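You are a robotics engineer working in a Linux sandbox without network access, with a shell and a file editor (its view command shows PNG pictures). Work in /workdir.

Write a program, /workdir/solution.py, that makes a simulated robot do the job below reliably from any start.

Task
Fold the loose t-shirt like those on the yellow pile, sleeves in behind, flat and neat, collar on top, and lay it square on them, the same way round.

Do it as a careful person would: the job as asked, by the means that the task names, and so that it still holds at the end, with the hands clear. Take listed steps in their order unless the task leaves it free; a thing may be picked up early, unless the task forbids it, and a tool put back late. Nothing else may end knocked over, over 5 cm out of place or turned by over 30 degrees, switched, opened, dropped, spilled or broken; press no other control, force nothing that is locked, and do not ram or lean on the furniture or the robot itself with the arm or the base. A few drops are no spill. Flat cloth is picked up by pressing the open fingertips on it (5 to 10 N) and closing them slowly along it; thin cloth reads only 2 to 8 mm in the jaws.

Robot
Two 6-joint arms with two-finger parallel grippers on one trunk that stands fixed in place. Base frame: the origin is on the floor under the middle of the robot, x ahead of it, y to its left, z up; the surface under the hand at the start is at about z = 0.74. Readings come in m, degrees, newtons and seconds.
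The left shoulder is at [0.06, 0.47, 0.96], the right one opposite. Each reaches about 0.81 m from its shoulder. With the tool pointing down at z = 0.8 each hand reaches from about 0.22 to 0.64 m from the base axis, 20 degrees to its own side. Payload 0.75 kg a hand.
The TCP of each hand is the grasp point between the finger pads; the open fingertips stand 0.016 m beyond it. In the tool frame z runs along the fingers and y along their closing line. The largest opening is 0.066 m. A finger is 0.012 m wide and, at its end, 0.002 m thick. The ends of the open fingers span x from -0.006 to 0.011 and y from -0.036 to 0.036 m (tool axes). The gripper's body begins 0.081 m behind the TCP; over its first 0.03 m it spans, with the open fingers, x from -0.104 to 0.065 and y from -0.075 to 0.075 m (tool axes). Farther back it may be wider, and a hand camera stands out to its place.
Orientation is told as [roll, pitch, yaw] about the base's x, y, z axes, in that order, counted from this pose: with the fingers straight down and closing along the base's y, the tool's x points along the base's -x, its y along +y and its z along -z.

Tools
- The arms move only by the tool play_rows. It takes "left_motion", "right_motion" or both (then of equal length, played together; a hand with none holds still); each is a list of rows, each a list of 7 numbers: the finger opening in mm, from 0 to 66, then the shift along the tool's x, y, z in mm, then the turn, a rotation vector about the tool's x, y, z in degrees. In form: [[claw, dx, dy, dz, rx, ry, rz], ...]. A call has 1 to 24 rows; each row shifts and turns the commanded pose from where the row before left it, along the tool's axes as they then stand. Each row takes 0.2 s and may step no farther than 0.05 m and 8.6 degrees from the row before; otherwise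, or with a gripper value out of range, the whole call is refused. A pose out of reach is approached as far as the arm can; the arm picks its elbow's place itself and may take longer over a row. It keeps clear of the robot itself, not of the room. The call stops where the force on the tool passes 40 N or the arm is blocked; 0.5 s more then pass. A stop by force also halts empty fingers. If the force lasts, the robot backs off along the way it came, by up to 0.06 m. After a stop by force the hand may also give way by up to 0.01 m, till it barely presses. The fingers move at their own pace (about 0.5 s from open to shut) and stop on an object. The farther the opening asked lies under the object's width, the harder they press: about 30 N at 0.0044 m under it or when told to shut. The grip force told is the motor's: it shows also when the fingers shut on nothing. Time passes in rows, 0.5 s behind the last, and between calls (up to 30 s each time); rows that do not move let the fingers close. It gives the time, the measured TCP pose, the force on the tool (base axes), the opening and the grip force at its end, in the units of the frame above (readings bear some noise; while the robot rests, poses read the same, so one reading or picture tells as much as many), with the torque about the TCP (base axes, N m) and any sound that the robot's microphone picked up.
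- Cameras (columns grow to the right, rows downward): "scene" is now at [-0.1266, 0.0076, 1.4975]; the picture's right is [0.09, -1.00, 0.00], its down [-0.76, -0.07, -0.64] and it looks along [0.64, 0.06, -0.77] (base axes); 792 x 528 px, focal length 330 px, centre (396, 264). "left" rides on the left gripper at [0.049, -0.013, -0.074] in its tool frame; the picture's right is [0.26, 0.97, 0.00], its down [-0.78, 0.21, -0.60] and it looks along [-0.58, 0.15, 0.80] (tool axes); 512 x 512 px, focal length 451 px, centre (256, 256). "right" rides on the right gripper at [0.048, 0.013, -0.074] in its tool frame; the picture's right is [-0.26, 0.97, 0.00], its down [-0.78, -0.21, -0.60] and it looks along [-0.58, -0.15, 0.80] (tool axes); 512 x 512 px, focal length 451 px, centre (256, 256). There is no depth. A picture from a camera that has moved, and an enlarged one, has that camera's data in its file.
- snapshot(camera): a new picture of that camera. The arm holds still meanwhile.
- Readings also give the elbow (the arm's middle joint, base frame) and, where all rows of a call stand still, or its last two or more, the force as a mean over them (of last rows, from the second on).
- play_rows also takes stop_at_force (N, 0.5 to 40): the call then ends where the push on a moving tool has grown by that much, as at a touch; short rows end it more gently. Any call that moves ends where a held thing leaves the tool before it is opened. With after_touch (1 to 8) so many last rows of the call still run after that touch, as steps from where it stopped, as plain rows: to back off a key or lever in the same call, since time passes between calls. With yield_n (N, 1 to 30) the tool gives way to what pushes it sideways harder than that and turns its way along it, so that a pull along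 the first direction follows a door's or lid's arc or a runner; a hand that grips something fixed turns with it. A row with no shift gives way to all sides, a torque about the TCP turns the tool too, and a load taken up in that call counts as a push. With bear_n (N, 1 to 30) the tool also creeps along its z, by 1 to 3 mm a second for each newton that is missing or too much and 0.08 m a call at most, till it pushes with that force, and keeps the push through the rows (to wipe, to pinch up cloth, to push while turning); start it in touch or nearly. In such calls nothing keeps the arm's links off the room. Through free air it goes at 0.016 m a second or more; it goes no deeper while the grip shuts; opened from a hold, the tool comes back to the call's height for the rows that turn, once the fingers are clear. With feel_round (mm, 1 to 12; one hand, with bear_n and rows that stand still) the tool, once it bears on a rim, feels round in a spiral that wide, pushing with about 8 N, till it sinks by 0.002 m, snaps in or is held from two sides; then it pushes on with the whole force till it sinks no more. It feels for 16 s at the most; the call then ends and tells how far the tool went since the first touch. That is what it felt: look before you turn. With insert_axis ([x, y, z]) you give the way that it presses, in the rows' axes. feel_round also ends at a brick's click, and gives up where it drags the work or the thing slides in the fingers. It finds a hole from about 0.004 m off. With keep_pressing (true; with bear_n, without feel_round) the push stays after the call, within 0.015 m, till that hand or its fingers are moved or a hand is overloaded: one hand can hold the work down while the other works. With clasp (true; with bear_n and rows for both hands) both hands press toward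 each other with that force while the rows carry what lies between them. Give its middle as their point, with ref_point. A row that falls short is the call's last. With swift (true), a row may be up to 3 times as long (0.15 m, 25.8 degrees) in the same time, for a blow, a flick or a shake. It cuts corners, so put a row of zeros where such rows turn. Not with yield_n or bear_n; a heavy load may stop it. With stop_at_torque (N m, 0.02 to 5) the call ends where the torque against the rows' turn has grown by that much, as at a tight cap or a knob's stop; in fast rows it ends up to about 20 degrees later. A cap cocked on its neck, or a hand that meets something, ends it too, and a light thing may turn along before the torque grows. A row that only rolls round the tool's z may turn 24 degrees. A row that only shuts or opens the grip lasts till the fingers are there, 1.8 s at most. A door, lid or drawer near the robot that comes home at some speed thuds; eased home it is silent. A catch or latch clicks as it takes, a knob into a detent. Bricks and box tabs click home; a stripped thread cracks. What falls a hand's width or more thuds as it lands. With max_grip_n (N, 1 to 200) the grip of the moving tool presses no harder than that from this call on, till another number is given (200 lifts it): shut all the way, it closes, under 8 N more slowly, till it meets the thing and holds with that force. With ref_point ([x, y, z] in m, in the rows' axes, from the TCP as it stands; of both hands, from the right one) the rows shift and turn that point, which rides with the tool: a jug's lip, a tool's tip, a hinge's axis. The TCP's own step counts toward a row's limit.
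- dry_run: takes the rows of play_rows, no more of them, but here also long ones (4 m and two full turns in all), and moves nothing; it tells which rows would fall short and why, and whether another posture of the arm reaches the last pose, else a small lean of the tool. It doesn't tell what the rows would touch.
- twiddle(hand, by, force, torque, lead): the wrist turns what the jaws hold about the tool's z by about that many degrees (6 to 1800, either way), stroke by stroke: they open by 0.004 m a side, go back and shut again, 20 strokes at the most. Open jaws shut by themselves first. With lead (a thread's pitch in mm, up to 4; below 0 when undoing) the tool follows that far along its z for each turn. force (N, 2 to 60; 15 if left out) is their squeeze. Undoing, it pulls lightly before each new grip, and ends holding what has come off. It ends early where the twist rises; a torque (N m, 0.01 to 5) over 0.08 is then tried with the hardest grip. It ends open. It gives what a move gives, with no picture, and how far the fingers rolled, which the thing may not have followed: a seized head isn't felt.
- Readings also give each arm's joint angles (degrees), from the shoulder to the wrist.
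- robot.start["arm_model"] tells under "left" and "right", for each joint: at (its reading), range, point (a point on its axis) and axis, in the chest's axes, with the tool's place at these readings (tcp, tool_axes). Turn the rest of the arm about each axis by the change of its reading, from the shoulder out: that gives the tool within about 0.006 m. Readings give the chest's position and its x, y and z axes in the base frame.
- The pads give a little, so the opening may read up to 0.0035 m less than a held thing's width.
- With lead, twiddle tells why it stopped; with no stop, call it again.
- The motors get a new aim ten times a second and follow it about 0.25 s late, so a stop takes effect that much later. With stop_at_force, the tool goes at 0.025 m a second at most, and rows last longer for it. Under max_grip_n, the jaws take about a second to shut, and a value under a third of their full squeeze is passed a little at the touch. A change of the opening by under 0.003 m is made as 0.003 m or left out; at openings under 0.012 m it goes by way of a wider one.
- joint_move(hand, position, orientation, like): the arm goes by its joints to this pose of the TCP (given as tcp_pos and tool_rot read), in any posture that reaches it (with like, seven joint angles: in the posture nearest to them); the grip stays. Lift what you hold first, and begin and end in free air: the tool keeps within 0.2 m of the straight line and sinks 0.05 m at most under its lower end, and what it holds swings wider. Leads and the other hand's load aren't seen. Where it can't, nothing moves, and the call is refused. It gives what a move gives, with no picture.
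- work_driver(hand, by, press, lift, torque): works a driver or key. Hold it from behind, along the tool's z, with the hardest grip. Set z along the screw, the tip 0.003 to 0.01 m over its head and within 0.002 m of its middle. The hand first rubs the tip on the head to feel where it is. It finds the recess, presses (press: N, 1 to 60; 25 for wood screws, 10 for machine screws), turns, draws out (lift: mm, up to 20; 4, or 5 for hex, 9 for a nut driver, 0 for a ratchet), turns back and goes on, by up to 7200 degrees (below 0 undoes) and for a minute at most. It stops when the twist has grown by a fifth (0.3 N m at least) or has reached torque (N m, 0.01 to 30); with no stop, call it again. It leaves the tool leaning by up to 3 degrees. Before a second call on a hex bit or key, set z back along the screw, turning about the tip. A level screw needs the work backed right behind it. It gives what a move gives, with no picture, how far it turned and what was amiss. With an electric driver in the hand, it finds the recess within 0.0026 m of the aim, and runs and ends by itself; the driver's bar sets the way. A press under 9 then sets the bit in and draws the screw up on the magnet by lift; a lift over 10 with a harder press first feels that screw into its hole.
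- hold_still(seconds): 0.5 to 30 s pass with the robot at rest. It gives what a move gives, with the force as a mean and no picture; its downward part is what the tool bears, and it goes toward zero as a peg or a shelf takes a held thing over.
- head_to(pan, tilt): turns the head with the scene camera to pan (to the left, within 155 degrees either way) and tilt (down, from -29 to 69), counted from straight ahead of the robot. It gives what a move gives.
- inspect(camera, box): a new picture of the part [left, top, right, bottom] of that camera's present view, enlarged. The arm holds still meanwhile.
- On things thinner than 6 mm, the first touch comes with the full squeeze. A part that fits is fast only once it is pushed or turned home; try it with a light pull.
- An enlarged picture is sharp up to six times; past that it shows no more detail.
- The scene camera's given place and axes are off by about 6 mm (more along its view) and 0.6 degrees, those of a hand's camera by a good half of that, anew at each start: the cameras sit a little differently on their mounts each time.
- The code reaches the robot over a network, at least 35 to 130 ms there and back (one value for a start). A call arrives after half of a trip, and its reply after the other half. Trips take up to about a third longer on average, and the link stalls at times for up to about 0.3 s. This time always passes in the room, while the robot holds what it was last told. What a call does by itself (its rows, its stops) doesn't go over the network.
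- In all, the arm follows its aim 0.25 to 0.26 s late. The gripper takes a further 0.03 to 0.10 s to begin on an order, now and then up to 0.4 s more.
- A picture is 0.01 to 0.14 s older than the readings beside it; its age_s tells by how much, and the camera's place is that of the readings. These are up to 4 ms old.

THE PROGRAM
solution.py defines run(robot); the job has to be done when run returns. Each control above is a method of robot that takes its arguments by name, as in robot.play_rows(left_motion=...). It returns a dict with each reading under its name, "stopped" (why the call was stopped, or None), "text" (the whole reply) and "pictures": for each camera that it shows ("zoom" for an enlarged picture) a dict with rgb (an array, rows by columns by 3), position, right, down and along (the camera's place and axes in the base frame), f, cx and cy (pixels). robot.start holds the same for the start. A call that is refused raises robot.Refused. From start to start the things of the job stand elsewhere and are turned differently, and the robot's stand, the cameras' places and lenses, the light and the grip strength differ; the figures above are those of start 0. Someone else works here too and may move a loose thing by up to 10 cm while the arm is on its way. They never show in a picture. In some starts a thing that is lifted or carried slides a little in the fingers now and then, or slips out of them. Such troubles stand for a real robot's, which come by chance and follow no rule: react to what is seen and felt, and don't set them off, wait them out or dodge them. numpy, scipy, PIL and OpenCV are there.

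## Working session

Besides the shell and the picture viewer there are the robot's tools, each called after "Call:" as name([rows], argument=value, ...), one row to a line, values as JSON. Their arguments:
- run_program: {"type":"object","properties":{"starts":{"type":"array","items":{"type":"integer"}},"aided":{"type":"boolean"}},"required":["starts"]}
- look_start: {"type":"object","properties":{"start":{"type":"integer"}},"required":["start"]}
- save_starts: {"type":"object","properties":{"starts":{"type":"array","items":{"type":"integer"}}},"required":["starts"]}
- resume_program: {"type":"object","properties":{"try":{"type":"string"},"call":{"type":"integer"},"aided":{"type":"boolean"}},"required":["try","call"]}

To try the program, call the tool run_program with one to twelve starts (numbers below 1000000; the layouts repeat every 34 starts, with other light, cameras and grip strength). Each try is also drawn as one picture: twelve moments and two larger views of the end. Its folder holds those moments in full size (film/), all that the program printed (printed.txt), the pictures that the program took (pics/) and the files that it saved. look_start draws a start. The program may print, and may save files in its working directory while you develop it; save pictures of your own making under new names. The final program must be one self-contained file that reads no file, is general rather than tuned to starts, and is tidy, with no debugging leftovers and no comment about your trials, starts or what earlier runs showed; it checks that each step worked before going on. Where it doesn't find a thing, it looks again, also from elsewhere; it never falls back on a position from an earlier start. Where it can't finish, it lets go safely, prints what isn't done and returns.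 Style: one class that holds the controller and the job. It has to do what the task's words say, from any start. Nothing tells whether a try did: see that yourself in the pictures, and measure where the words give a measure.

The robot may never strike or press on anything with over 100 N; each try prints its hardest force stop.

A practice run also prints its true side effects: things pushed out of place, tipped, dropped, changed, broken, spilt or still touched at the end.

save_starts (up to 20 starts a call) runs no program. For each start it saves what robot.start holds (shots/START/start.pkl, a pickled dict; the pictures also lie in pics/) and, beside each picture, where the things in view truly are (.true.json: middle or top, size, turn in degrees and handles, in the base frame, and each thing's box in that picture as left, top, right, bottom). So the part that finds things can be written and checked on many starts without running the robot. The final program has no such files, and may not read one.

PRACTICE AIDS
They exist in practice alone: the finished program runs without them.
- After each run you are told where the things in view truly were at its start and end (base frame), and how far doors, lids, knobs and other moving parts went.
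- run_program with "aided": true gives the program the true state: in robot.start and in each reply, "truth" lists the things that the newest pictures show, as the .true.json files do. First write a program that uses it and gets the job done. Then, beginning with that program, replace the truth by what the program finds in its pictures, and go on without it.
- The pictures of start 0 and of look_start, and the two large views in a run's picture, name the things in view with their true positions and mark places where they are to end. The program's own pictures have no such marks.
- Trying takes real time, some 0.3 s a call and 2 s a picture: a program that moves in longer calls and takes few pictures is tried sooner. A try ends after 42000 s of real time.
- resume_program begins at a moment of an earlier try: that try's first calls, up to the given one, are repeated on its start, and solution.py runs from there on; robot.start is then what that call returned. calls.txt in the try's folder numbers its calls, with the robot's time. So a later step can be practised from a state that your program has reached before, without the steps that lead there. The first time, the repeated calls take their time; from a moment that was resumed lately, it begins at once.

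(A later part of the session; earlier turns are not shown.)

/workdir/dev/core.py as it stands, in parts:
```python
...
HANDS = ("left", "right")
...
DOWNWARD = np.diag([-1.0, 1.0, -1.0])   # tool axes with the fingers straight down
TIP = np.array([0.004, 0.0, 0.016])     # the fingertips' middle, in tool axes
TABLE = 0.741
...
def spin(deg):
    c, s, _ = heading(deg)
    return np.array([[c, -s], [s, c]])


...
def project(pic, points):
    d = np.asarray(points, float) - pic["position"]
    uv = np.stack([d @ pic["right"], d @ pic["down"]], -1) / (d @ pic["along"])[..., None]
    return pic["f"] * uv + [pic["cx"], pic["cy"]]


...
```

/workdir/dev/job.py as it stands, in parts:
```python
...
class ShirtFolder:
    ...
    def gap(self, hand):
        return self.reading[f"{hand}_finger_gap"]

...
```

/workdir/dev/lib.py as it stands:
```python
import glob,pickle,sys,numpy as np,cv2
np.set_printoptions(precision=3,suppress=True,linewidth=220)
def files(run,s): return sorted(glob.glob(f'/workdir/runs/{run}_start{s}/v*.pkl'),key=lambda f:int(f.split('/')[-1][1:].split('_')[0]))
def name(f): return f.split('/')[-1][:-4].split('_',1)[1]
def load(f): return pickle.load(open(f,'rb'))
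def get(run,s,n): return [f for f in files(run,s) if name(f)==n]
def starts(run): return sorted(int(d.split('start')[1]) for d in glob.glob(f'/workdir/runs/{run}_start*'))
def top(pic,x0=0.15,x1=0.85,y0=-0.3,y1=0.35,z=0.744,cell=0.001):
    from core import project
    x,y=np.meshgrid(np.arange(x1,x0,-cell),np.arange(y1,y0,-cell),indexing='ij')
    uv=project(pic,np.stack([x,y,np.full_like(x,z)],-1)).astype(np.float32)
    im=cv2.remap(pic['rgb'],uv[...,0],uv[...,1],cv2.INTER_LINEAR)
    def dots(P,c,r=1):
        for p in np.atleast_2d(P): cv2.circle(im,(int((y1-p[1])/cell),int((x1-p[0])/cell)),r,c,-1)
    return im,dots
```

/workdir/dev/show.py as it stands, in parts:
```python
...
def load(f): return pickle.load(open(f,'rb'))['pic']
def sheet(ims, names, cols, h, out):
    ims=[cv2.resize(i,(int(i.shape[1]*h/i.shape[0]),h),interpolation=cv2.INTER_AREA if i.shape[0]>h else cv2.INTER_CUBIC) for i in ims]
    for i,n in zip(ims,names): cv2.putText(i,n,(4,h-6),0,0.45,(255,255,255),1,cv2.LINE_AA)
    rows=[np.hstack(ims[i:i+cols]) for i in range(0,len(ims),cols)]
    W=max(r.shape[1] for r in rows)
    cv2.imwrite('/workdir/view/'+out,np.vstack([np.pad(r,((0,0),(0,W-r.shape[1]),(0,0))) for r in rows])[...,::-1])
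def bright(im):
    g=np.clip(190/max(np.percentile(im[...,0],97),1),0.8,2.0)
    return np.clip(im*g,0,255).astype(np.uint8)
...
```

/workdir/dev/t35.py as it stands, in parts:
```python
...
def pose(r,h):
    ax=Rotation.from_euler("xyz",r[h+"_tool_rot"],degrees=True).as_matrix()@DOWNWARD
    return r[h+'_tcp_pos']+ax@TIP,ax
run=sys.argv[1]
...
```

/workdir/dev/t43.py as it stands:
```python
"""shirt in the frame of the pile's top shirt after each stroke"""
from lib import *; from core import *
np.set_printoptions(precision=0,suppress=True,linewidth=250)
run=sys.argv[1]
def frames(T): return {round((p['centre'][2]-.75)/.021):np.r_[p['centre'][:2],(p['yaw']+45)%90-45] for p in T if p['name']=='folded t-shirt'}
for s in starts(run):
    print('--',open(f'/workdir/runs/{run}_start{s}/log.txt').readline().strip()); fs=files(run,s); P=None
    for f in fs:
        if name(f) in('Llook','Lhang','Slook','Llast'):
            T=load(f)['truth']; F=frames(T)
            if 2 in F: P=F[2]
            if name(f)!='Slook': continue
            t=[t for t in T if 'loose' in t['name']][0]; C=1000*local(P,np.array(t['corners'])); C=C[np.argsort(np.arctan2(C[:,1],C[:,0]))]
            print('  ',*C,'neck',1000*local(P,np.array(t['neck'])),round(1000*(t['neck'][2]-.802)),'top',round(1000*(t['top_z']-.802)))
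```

```bash
cd /workdir/dev; python3 t43.py 018 | sed 's/\. */ /g; s/  */ /g' | cut -c1-200; cd ../runs; for d in 018_start*; do echo "$d $(grep -h '^felt' $d/log.txt | sed 's/felt//' | tr '\n' ' ') $(grep -h -E 'SETBACK|Trace' $d/log.txt | tr '\n' ' ') $(cat $d/printed.txt)"; done
```

```text
-- start 0 [('pin', 0 008), ('pin', 0 002)]
 [-109 -87 ] [ 91 -85 ] [89 96 ] [-111 90 ] neck [93 1 ] 9 top 38
 [-109 -88 ] [ 91 -86 ] [89 97 ] [-111 89 ] neck [93 -0 ] 9 top 31
 [-109 -88 ] [ 91 -86 ] [89 99 ] [-111 89 ] neck [92 -0 ] 9 top 31
-- start 3 [('free', 0 014), ('pin', 0 006)]
 [-113 -83 ] [ 83 -86 ] [88 78 ] [-112 82 ] neck [ 85 -12 ] 13 top 44
 [-112 -83 ] [ 86 -87 ] [85 84 ] [-111 83 ] neck [87 -8 ] 8 top 40
 [-109 -85 ] [ 89 -85 ] [86 87 ] [-111 80 ] neck [88 -7 ] 7 top 40
-- start 4 [('pin', 0 003), ('pin', -0 002)]
 [-112 -83 ] [ 89 -90 ] [94 99 ] [-106 96 ] neck [89 -0 ] 7 top 37
 [-112 -83 ] [ 89 -90 ] [94 99 ] [-105 96 ] neck [90 -1 ] 7 top 34
 [-114 -83 ] [ 93 -87 ] [93 99 ] [-106 96 ] neck [89 -2 ] 7 top 32
-- start 5 [('pin', 0 008), ('pin', 0 002)]
 [-112 -79 ] [ 98 -78 ] [94 96 ] [-108 100 ] neck [71 -1 ] 13 top 39
 [-113 -79 ] [ 98 -79 ] [94 96 ] [-109 99 ] neck [70 -3 ] 8 top 33
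 [-114 -78 ] [ 97 -78 ] [94 97 ] [-109 100 ] neck [70 -2 ] 9 top 30
-- start 6 [('free', 0 014), ('pin', 0 006)]
 [-114 -81 ] [ 84 -85 ] [87 88 ] [-110 85 ] neck [ 92 -13 ] 8 top 37
 [-115 -82 ] [ 84 -90 ] [87 88 ] [-111 85 ] neck [ 93 -10 ] 6 top 34
 [-116 -82 ] [ 84 -91 ] [88 89 ] [-111 85 ] neck [ 93 -11 ] 5 top 32
-- start 8 [('pin', 0 003), ('pin', -0 002)]
 [-118 -81 ] [ 68 -90 ] [87 87 ] [-115 96 ] neck [80 -6 ] 9 top 43
 [-111 -83 ] [ 80 -91 ] [84 96 ] [-113 92 ] neck [80 -3 ] 4 top 34
 [-102 -81 ] [ 85 -93 ] [84 96 ] [-109 90 ] neck [82 -2 ] 5 top 38
-- start 9 [('pin', 0 008), ('pin', 0 002)]
 [-115 -78 ] [ 74 -74 ] [67 93 ] [-108 85 ] neck [79 8 ] 12 top 43
 [-116 -79 ] [ 75 -77 ] [66 98 ] [-110 85 ] neck [78 7 ] 5 top 37
 [-117 -79 ] [ 75 -77 ] [65 98 ] [-111 84 ] neck [76 5 ] 4 top 36
-- start 10 [('free', 0 014), ('pin', 0 006)]
 [-105 -89 ] [ 81 -89 ] [94 82 ] [-111 87 ] neck [87 5 ] 18 top 39
 [-103 -89 ] [ 85 -89 ] [96 82 ] [-106 87 ] neck [92 5 ] 15 top 34
 [-101 -90 ] [ 95 -82 ] [95 84 ] [-106 85 ] neck [95 -0 ] 12 top 32
-- start 11 [('pin', 0 003), ('pin', -0 002)]
 [-111 -60 ] [ 58 -105 ] [72 72 ] [-118 78 ] neck [ 72 -11 ] 4 top 51
 [-98 -84 ] [ 56 -109 ] [61 81 ] [-126 80 ] neck [ 69 -10 ] 4 top 45
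 [-110 -74 ] [ 54 -110 ] [58 82 ] [-130 79 ] neck [ 67 -10 ] 3 top 42
-- start 13 [('pin', 0 008), ('pin', 0 002)]
 [-113 -76 ] [ 83 -93 ] [95 91 ] [-106 100 ] neck [90 -1 ] 21 top 38
 [-113 -76 ] [ 84 -93 ] [93 95 ] [-104 100 ] neck [91 -3 ] 15 top 34
 [-111 -78 ] [ 86 -93 ] [95 94 ] [-105 98 ] neck [91 -1 ] 14 top 32
-- start 15 [('free', 0 014), ('pin', 0 006)]
 [-116 -73 ] [ 76 -98 ] [95 73 ] [-100 87 ] neck [ 96 -19 ] 10 top 42
 [-115 -73 ] [ 81 -100 ] [96 75 ] [-100 87 ] neck [ 97 -17 ] 6 top 38
 [-115 -73 ] [ 80 -99 ] [99 78 ] [-100 87 ] neck [ 97 -17 ] 6 top 32
-- start 16 [('pin', 0 003), ('pin', -0 002)]
 [-117 -48 ] [ 54 -115 ] [78 63 ] [-111 94 ] neck [ 70 -22 ] 6 top 51
 [-121 -51 ] [ 45 -130 ] [80 64 ] [-111 93 ] neck [ 72 -27 ] 2 top 48
 [-123 -51 ] [ 39 -137 ] [79 64 ] [-111 91 ] neck [ 71 -32 ] 2 top 50
018_start0  [73.5 71.4]  [73.1 70.5]   
018_start10  [72.6 73.9]  [72.2 72.7]   
018_start11  [82.5 68.5]  [81.9 69.6]   
018_start13  [68.4 74.2]  [68.7 73.6]   
018_start15  [66.9 72.7]  [66.6 73. ]   
018_start16  [78.3 73.9]  [78.  73.6]   
018_start3  [74.8 70.2]  [74.8 70.6]   
018_start4  [74.1 76.8]  [74.1 76.7]   
018_start5  [70.5 68.2]  [70.1 68.8]   
018_start6  [76.4 70. ]  [76.3 70. ]   
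018_start8  [64.5 64.8]  [64.9 64.8]   
018_start9  [76.6 69.4]  [76.4 70.3]   
```

```bash
cd /workdir/dev; python3 rows.py 018 300 0,3,4,5,6,8,9,10,11,13,15,16 Slook:0@0.41,0.19,0.82,0.16 Slook:1@0.41,0.19,0.82,0.16 Slook:2@0.41,0.19,0.82,0.16 6
```

```text
(no output)
```

View /workdir/view/a.png

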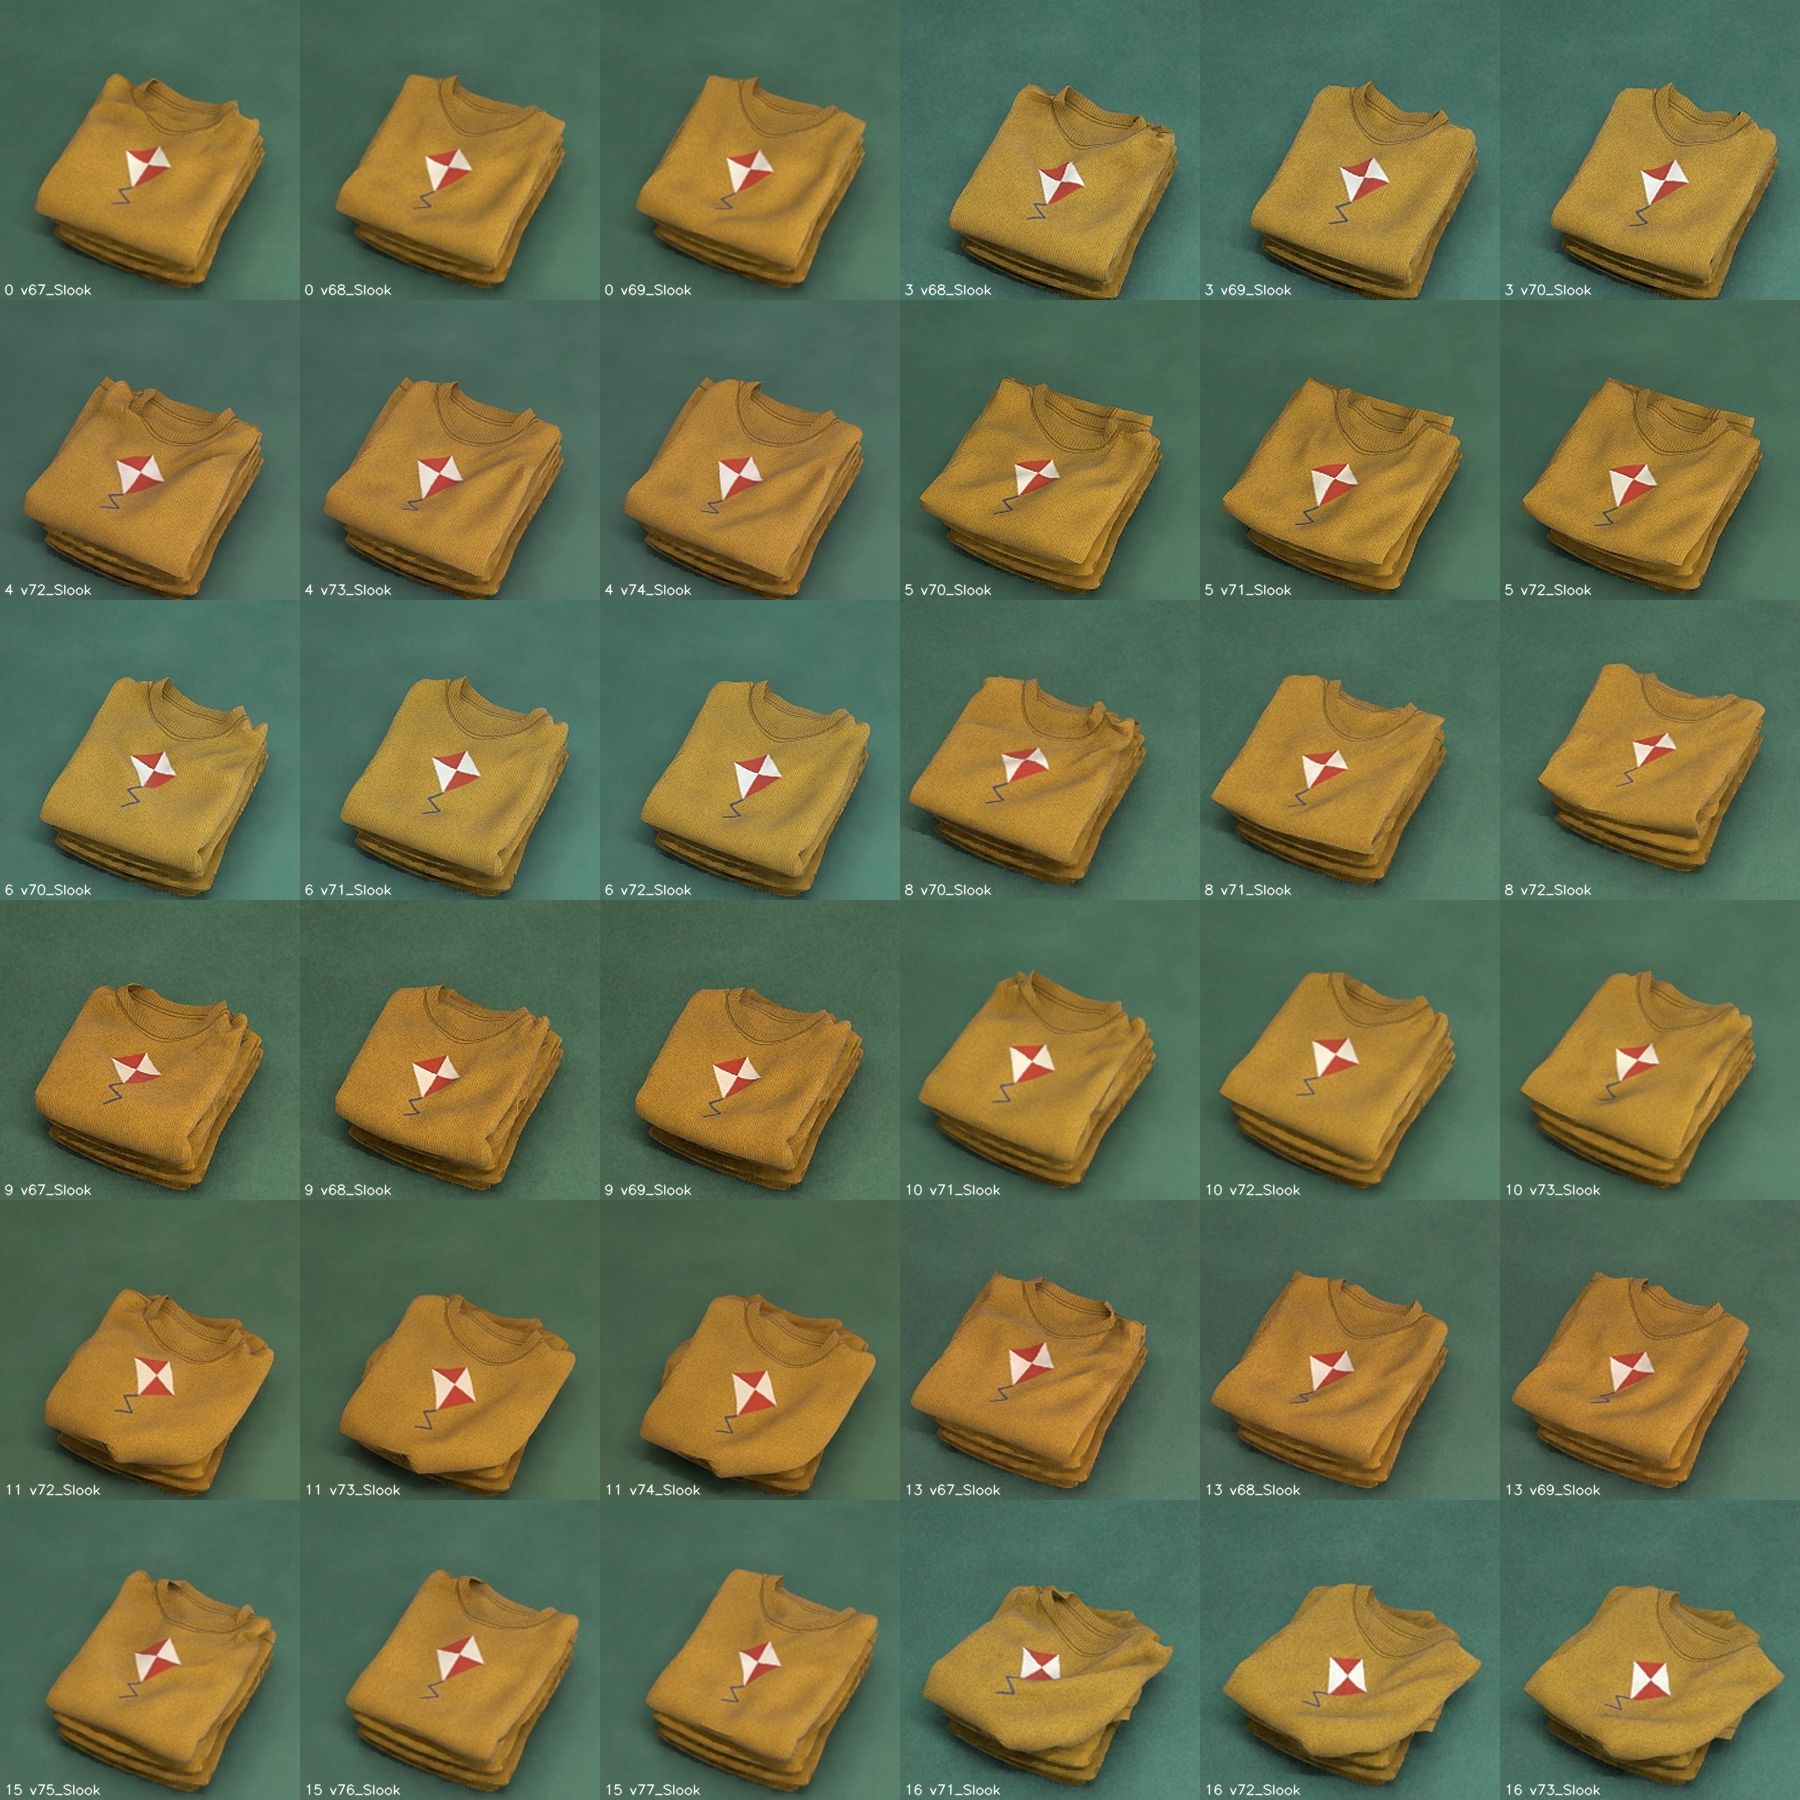

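```bash
cd /workdir/dev; for s in 11 16; do awk '/#### step lay_on_pile/{p=1} p&&/^(corner|aim|tips|lift|folded)|^  #/{print} /Lhang/{if(p)exit}' ../runs/018_start$s/log.txt | tail -14 | cut -c1-200; echo; done; python3 rows.py 018 330 11,16,0,13 Llook:-1@0.41,-0.125,0.76,0.15 Lhover:-1@0.37,-0.125,0.76,0.15 Lpressed_right:0 Lpinched_right:0 Llifted_right:0 Lheld:0@0.38,-0.12,0.80,0.17 6
```

```text
  #109 n=23 l:[0.4   0.169 0.862] e=[ -3   5 -14] F=[ 0  0 -3] g=62.1 
  #110 n=10 l:[0.282 0.491 1.036] e=[ 2  1 -9] F=[ 1  0 -2] g=38.1 r:[ 0.298 -0.298  1.032] e=[-2  2 -3] F=[3 0 0] g=38.4 
corner left 25 89
corner right 24 -89
  #112 n=16 l:[ 0.356 -0.065  0.781] e=[2 0 4] F=[-4  5  2] g=62.1 r:[ 0.345 -0.198  0.786] e=[-1  2  9] F=[-4 -1  2] g=60.3 
aim left 57 [ 2.5 28.5] [ 6.  17.6] 1.0
tips left -0.00499999999999997 [-3.363 -6.199  0.   ]
aim right 54 [-0.5 -9.5] [-4.7 -2.6] 1.0
tips right -0.007999999999999972 [-8.767  7.19   0.   ]
  #116 n=5 l:[ 0.348 -0.06   0.745] e=[ 4 -4  9] F=[0 0 2] g=62.1 r:[ 0.344 -0.199  0.753] e=[ 6  4 14] F=[-3 -6 16] g=60.9 
  #119 n=13 l:[ 0.359 -0.067  0.744] e=[ 0 -5 11] F=[-3  3  7] g=7.5 r:[ 0.355 -0.194  0.754] e=[3 3 8] F=[-3  0  4] g=3.0 
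  #122 n=6 l:[ 0.373 -0.059  0.827] e=[ -6   3 -24] F=[-1  1 -4] g=6.9 r:[ 0.369 -0.199  0.842] e=[-4 -2 -9] F=[ 0  1 -4] g=3.0 
lift check 173 -23
  #126 n=7 l:[ 0.354 -0.059  0.997] e=[  4  -4 -14] F=[ 5 -8  0] g=6.9 r:[ 0.354 -0.204  1.009] e=[ 3 -1 -2] F=[6 2 0] g=3.0 

  #110 n=10 l:[0.281 0.488 1.038] e=[ 1 -2 -7] F=[ 1  0 -2] g=37.8 r:[ 0.3   -0.3    1.031] e=[ 0  0 -4] F=[2 2 0] g=38.1 
corner left 24 87
corner right 26 -91
  #112 n=15 l:[ 0.365 -0.055  0.779] e=[0 3 2] F=[-5  7  2] g=61.8 r:[ 0.344 -0.198  0.783] e=[-3  3  6] F=[-5 -2  2] g=62.2 
aim left 50 [-4.9 -6.5] [ 7.9 -9.1] 1.0
tips left -0.007999999999999972 [  6.155 -13.35    0.   ]
aim right 54 [  9.6 -31.5] [  3.9 -23.7] 1.0
tips right -0.011999999999999976 [-9.886 11.142  0.   ]
  #116 n=5 l:[ 0.362 -0.068  0.754] e=[ 6 -4 18] F=[ 0  5 12] g=62.1 r:[ 0.343 -0.196  0.747] e=[3 5 8] F=[2 1 2] g=62.2 
  #119 n=13 l:[ 0.371 -0.075  0.757] e=[ 0 -5 15] F=[-2  2  4] g=9.0 r:[ 0.353 -0.192  0.745] e=[-2  3  5] F=[0 0 1] g=7.8 ['stopped in row 12 (left hand): the held thing left the tool; the commanded 
  #120 n=3 l:[ 0.372 -0.078  0.757] e=[ 4 -4 12] F=[0 0 5] g=8.6 r:[ 0.355 -0.191  0.744] e=[4 2 7] F=[1 1 4] g=1.9 
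  #123 n=6 l:[ 0.383 -0.07   0.828] e=[ -5   4 -23] F=[-1  0 -3] g=5.8 r:[ 0.364 -0.196  0.839] e=[ -6  -2 -12] F=[-1  0 -5] g=1.9 
lift check 132 -36
  #127 n=7 l:[ 0.355 -0.066  0.996] e=[  1   0 -15] F=[ 6 -8  1] g=5.8 r:[ 0.354 -0.201  1.007] e=[ 1 -1 -4] F=[5 2 0] g=1.9 
```

View /workdir/view/a.png

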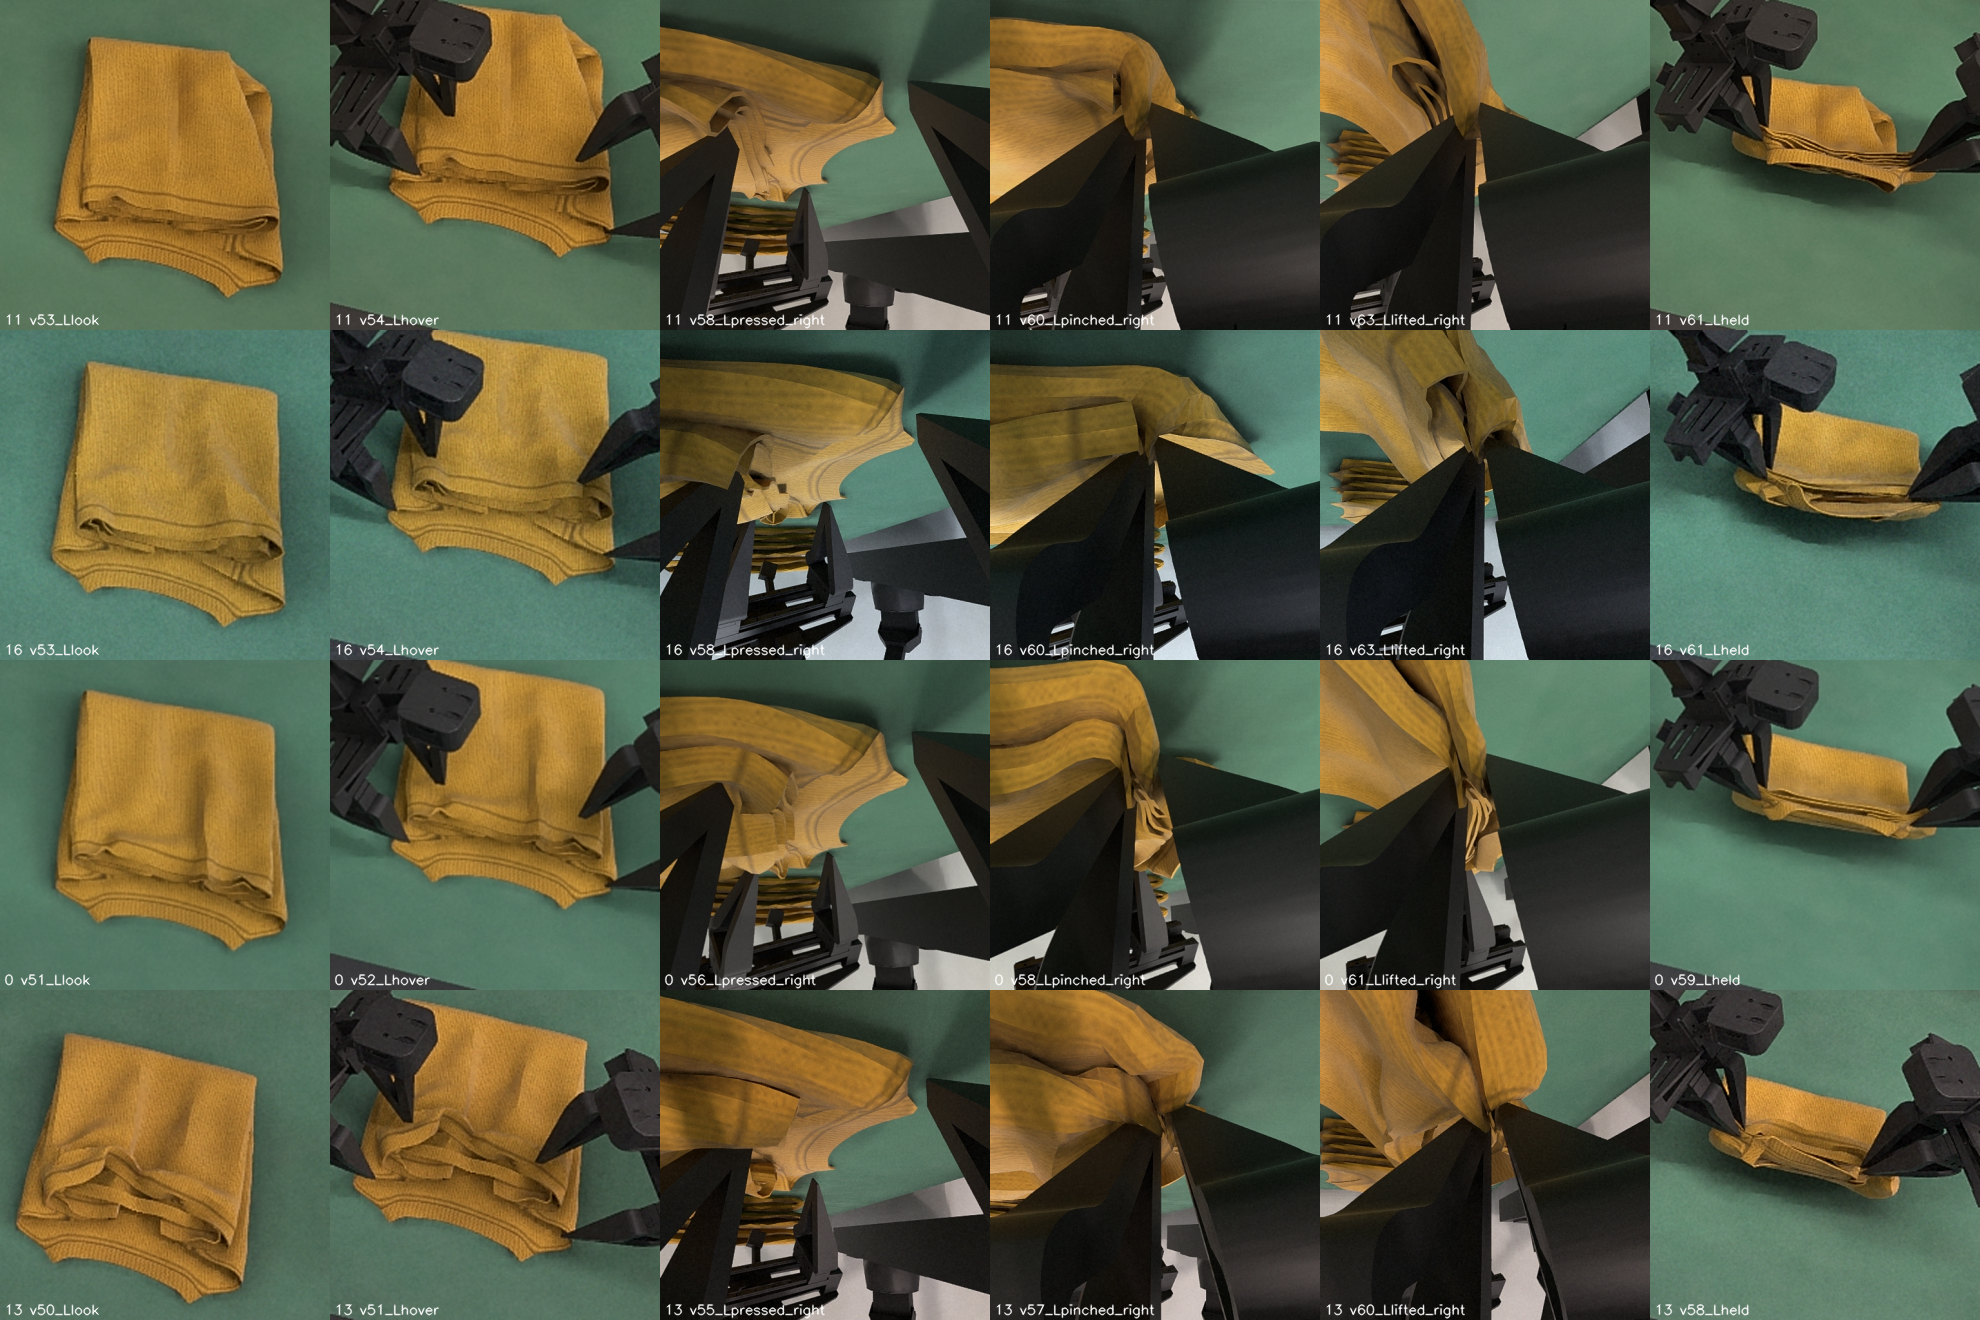

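```bash
cd /workdir/dev; cat > t48.py <<'E'
from show import *; from lib import *; from core import *
def pose(r,h):
    ax=Rotation.from_euler("xyz",r[h+"_tool_rot"],degrees=True).as_matrix()@DOWNWARD
    return r[h+'_tcp_pos']+ax@TIP,ax
ims=[]
for run in sys.argv[1].split(','):
  for s in starts(run):
    for h in HANDS:
        d=load(get(run,s,'Lpressed_'+h)[-1]); g=load(get(run,s,'Lpinched_'+h)[-1])['read'][h+'_finger_gap']
        tip,ax=pose(d['read'],h)
        # plane through the fingertips, facing the camera: y across, x up
        y,x=np.meshgrid(np.arange(-.042,.042,.0003),np.arange(.03,-.016,-.0003))
        if h=='left': y=-y
        P=tip+y[...,None]*ax[:,1]+x[...,None]*(-d['pic']['down'])
        uv=project(d['pic'],P).astype(np.float32); im=bright(cv2.remap(d['pic']['rgb'],uv[...,0],uv[...,1],cv2.INTER_LINEAR)).copy()
        for k in range(-40,41,10): cv2.line(im,(int((k+42)/.3),0),(int((k+42)/.3),7),(255,255,255),1)
        cv2.putText(im,f'{run[1:]}-{s} {h[0]} {1000*g:.1f}',(2,im.shape[0]-5),0,.5,(255,255,255),1); ims.append(im)
n=6
cv2.imwrite('/workdir/view/a.png',np.vstack([np.hstack(ims[i:i+n]) for i in range(0,len(ims),n)])[...,::-1])
E
python3 t48.py 017,018; python3 t35.py 018 | sed 's/\. */ /g; s/  */ /g' | cut -c1-200
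```

```text
0 | pre neck 222 end [214 213 ] hem [186 190 ] w 182 | hang [160 158 ] | last neck 154 end [156 152 ] hem [167 161 ] w 189 tips 146 h [34 35 ] | end neck 201 end [201 198 ] hem [190 183 ] w 186
3 | pre neck 223 end [214 215 ] hem [189 190 ] w 179 | hang [153 109 ] | last neck 153 end [148 163 ] hem [164 167 ] w 182 tips 134 h [33 36 ] | end neck 198 end [197 198 ] hem [189 188 ] w 172
4 | pre neck 222 end [217 216 ] hem [196 190 ] w 171 | hang [163 146 ] | last neck 168 end [159 172 ] hem [171 171 ] w 195 tips 129 h [35 36 ] | end neck 200 end [203 203 ] hem [195 196 ] w 185
5 | pre neck 212 end [203 205 ] hem [185 196 ] w 182 | hang [105 139 ] | last neck 123 end [139 137 ] hem [131 130 ] w 184 tips 141 h [36 38 ] | end neck 182 end [205 209 ] hem [190 201 ] w 175
6 | pre neck 225 end [215 216 ] hem [185 181 ] w 180 | hang [152 150 ] | last neck 164 end [154 168 ] hem [179 173 ] w 185 tips 138 h [36 36 ] | end neck 207 end [200 199 ] hem [202 187 ] w 181
8 | pre neck 221 end [210 213 ] hem [189 184 ] w 188 | hang [146 112 ] | last neck 115 end [148 151 ] hem [148 157 ] w 177 tips 141 h [37 31 ] | end neck 189 end [189 192 ] hem [182 182 ] w 189
9 | pre neck 220 end [210 215 ] hem [182 175 ] w 181 | hang [150 141 ] | last neck 146 end [135 155 ] hem [148 155 ] w 187 tips 138 h [37 37 ] | end neck 190 end [183 186 ] hem [176 164 ] w 176
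10 | pre neck 218 end [210 210 ] hem [195 183 ] w 179 | hang [153 152 ] | last neck 150 end [156 150 ] hem [161 162 ] w 181 tips 135 h [32 29 ] | end neck 199 end [200 197 ] hem [192 178 ] w 166
11 | pre neck 211 end [199 206 ] hem [173 176 ] w 182 | hang [150 135 ] | last neck 158 end [178 194 ] hem [177 75 ] w 148 tips 151 h [34 37 ] | end neck 187 end [171 183 ] hem [177 64 ] w 192
13 | pre neck 222 end [213 214 ] hem [189 188 ] w 182 | hang [159 169 ] | last neck 167 end [157 172 ] hem [170 174 ] w 185 tips 123 h [35 32 ] | end neck 199 end [199 198 ] hem [191 196 ] w 187
15 | pre neck 221 end [214 217 ] hem [181 182 ] w 173 | hang [162 135 ] | last neck 177 end [159 190 ] hem [172 180 ] w 165 tips 134 h [36 35 ] | end neck 205 end [199 197 ] hem [193 191 ] w 178
16 | pre neck 225 end [214 215 ] hem [191 181 ] w 187 | hang [165 133 ] | last neck 173 end [137 189 ] hem [164 60 ] w 177 tips 142 h [38 31 ] | end neck 196 end [174 198 ] hem [180 66 ] w 205
```

View /workdir/view/a.png

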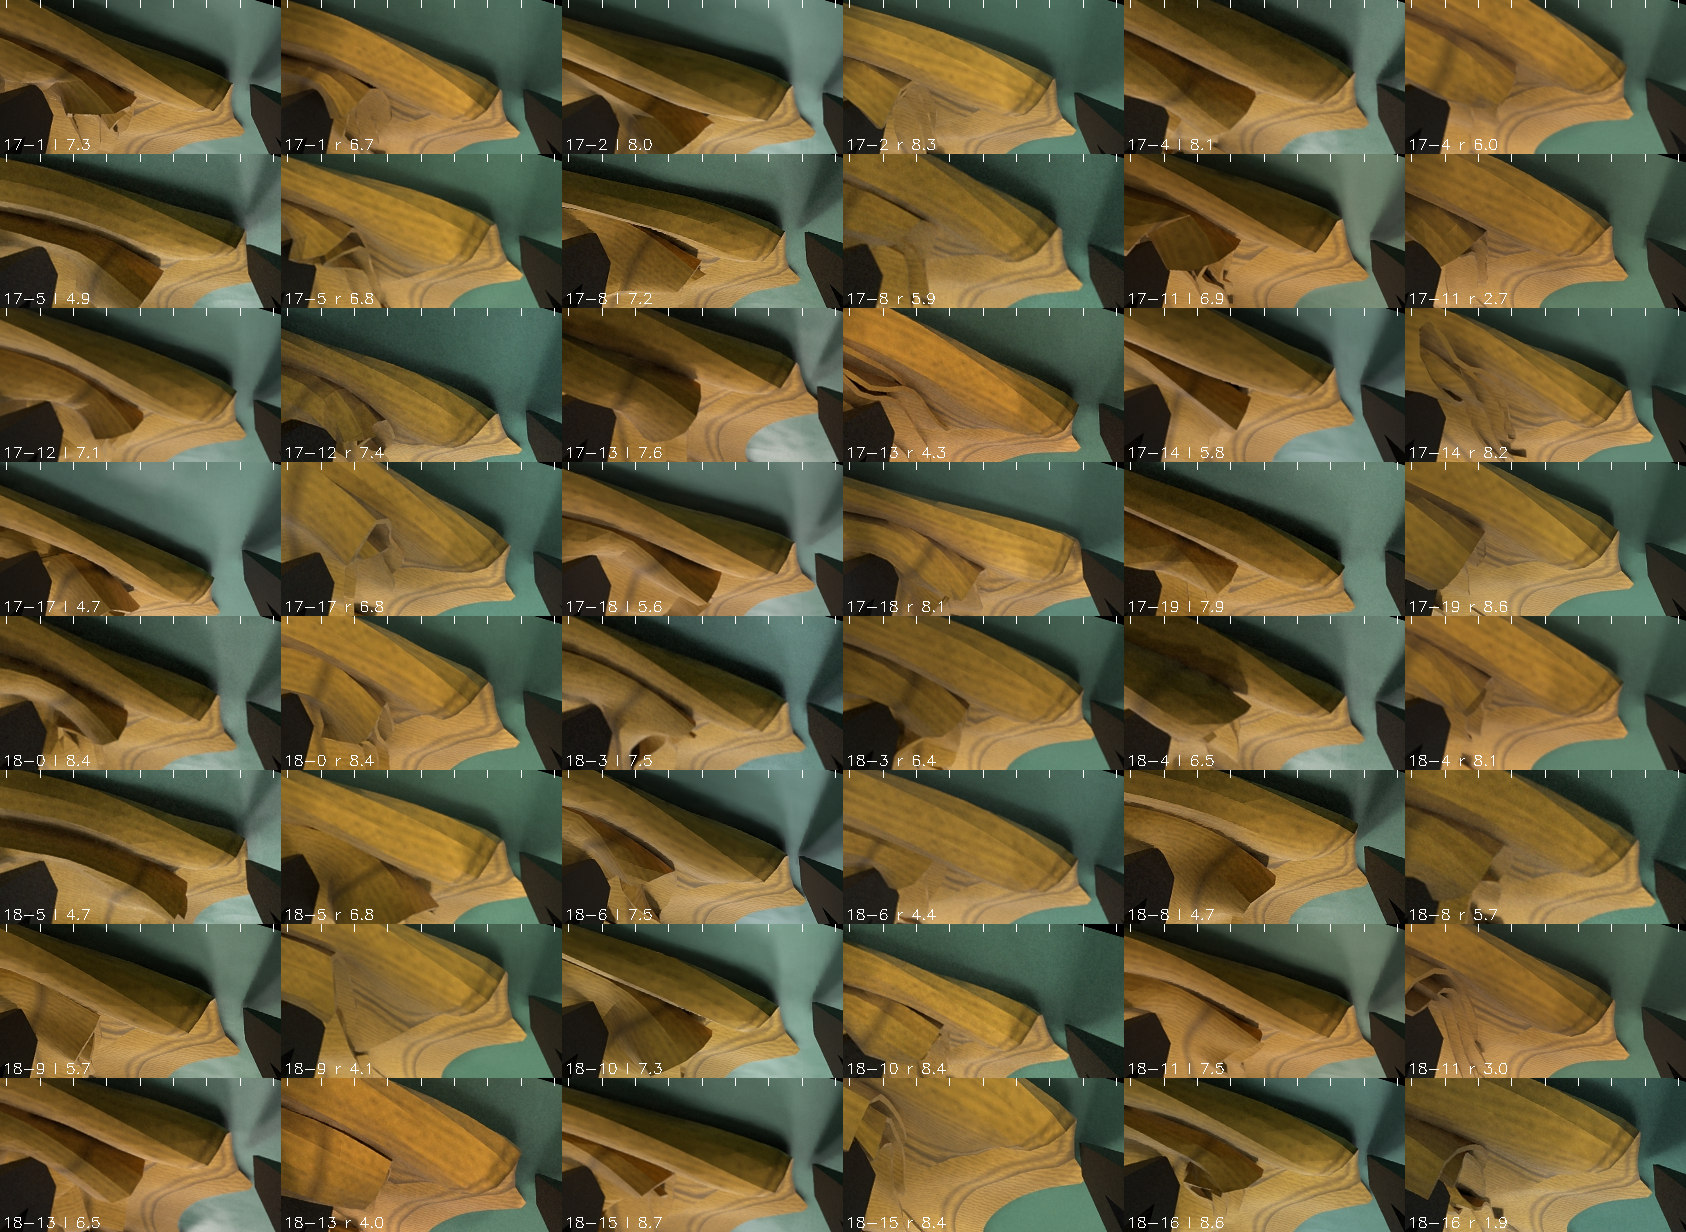

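```bash
cd /workdir/dev; cat > t49.py <<'E'
from show import *; from lib import *; from core import *
ims=[];names=[]
def rect(pic,fr,z,c=.0008):
    u,v=np.meshgrid(np.arange(.14,-.14,-c),np.arange(.13,-.13,-c),indexing='ij'); P=np.stack([u,v],-1)@spin(fr[2]).T+fr[:2]
    uv=project(pic,np.dstack([P,np.full_like(u,z)])).astype(np.float32); im=bright(cv2.remap(pic['rgb'],uv[...,0],uv[...,1],cv2.INTER_LINEAR)).copy()
    for k in (.06,.08,.1): im[int((.14-k)/c),::4]=(0,0,255)
    return im
run=sys.argv[1]
for s in starts(run):
    for n,y in (('Hlook',0),('Llook',180)):
        d=load(get(run,s,n)[-1]); t=[t for t in d['truth'] if 'loose' in t['name']][0]
        C=np.array(t['corners']); N=np.array(t['neck']); C=C[np.argsort(-np.linalg.norm(C-N,axis=1))]; a=C[2:].mean(0)-C[:2].mean(0)
        im=rect(d['pic'],np.r_[C.mean(0)[:2],np.degrees(np.arctan2(a[1],a[0]))],TABLE+.015); ims.append(im); names.append(f'{s} {n}')
sheet(ims,names,6,325,'a.png')
E
python3 t49.py 018
```

```text
(no output)
```

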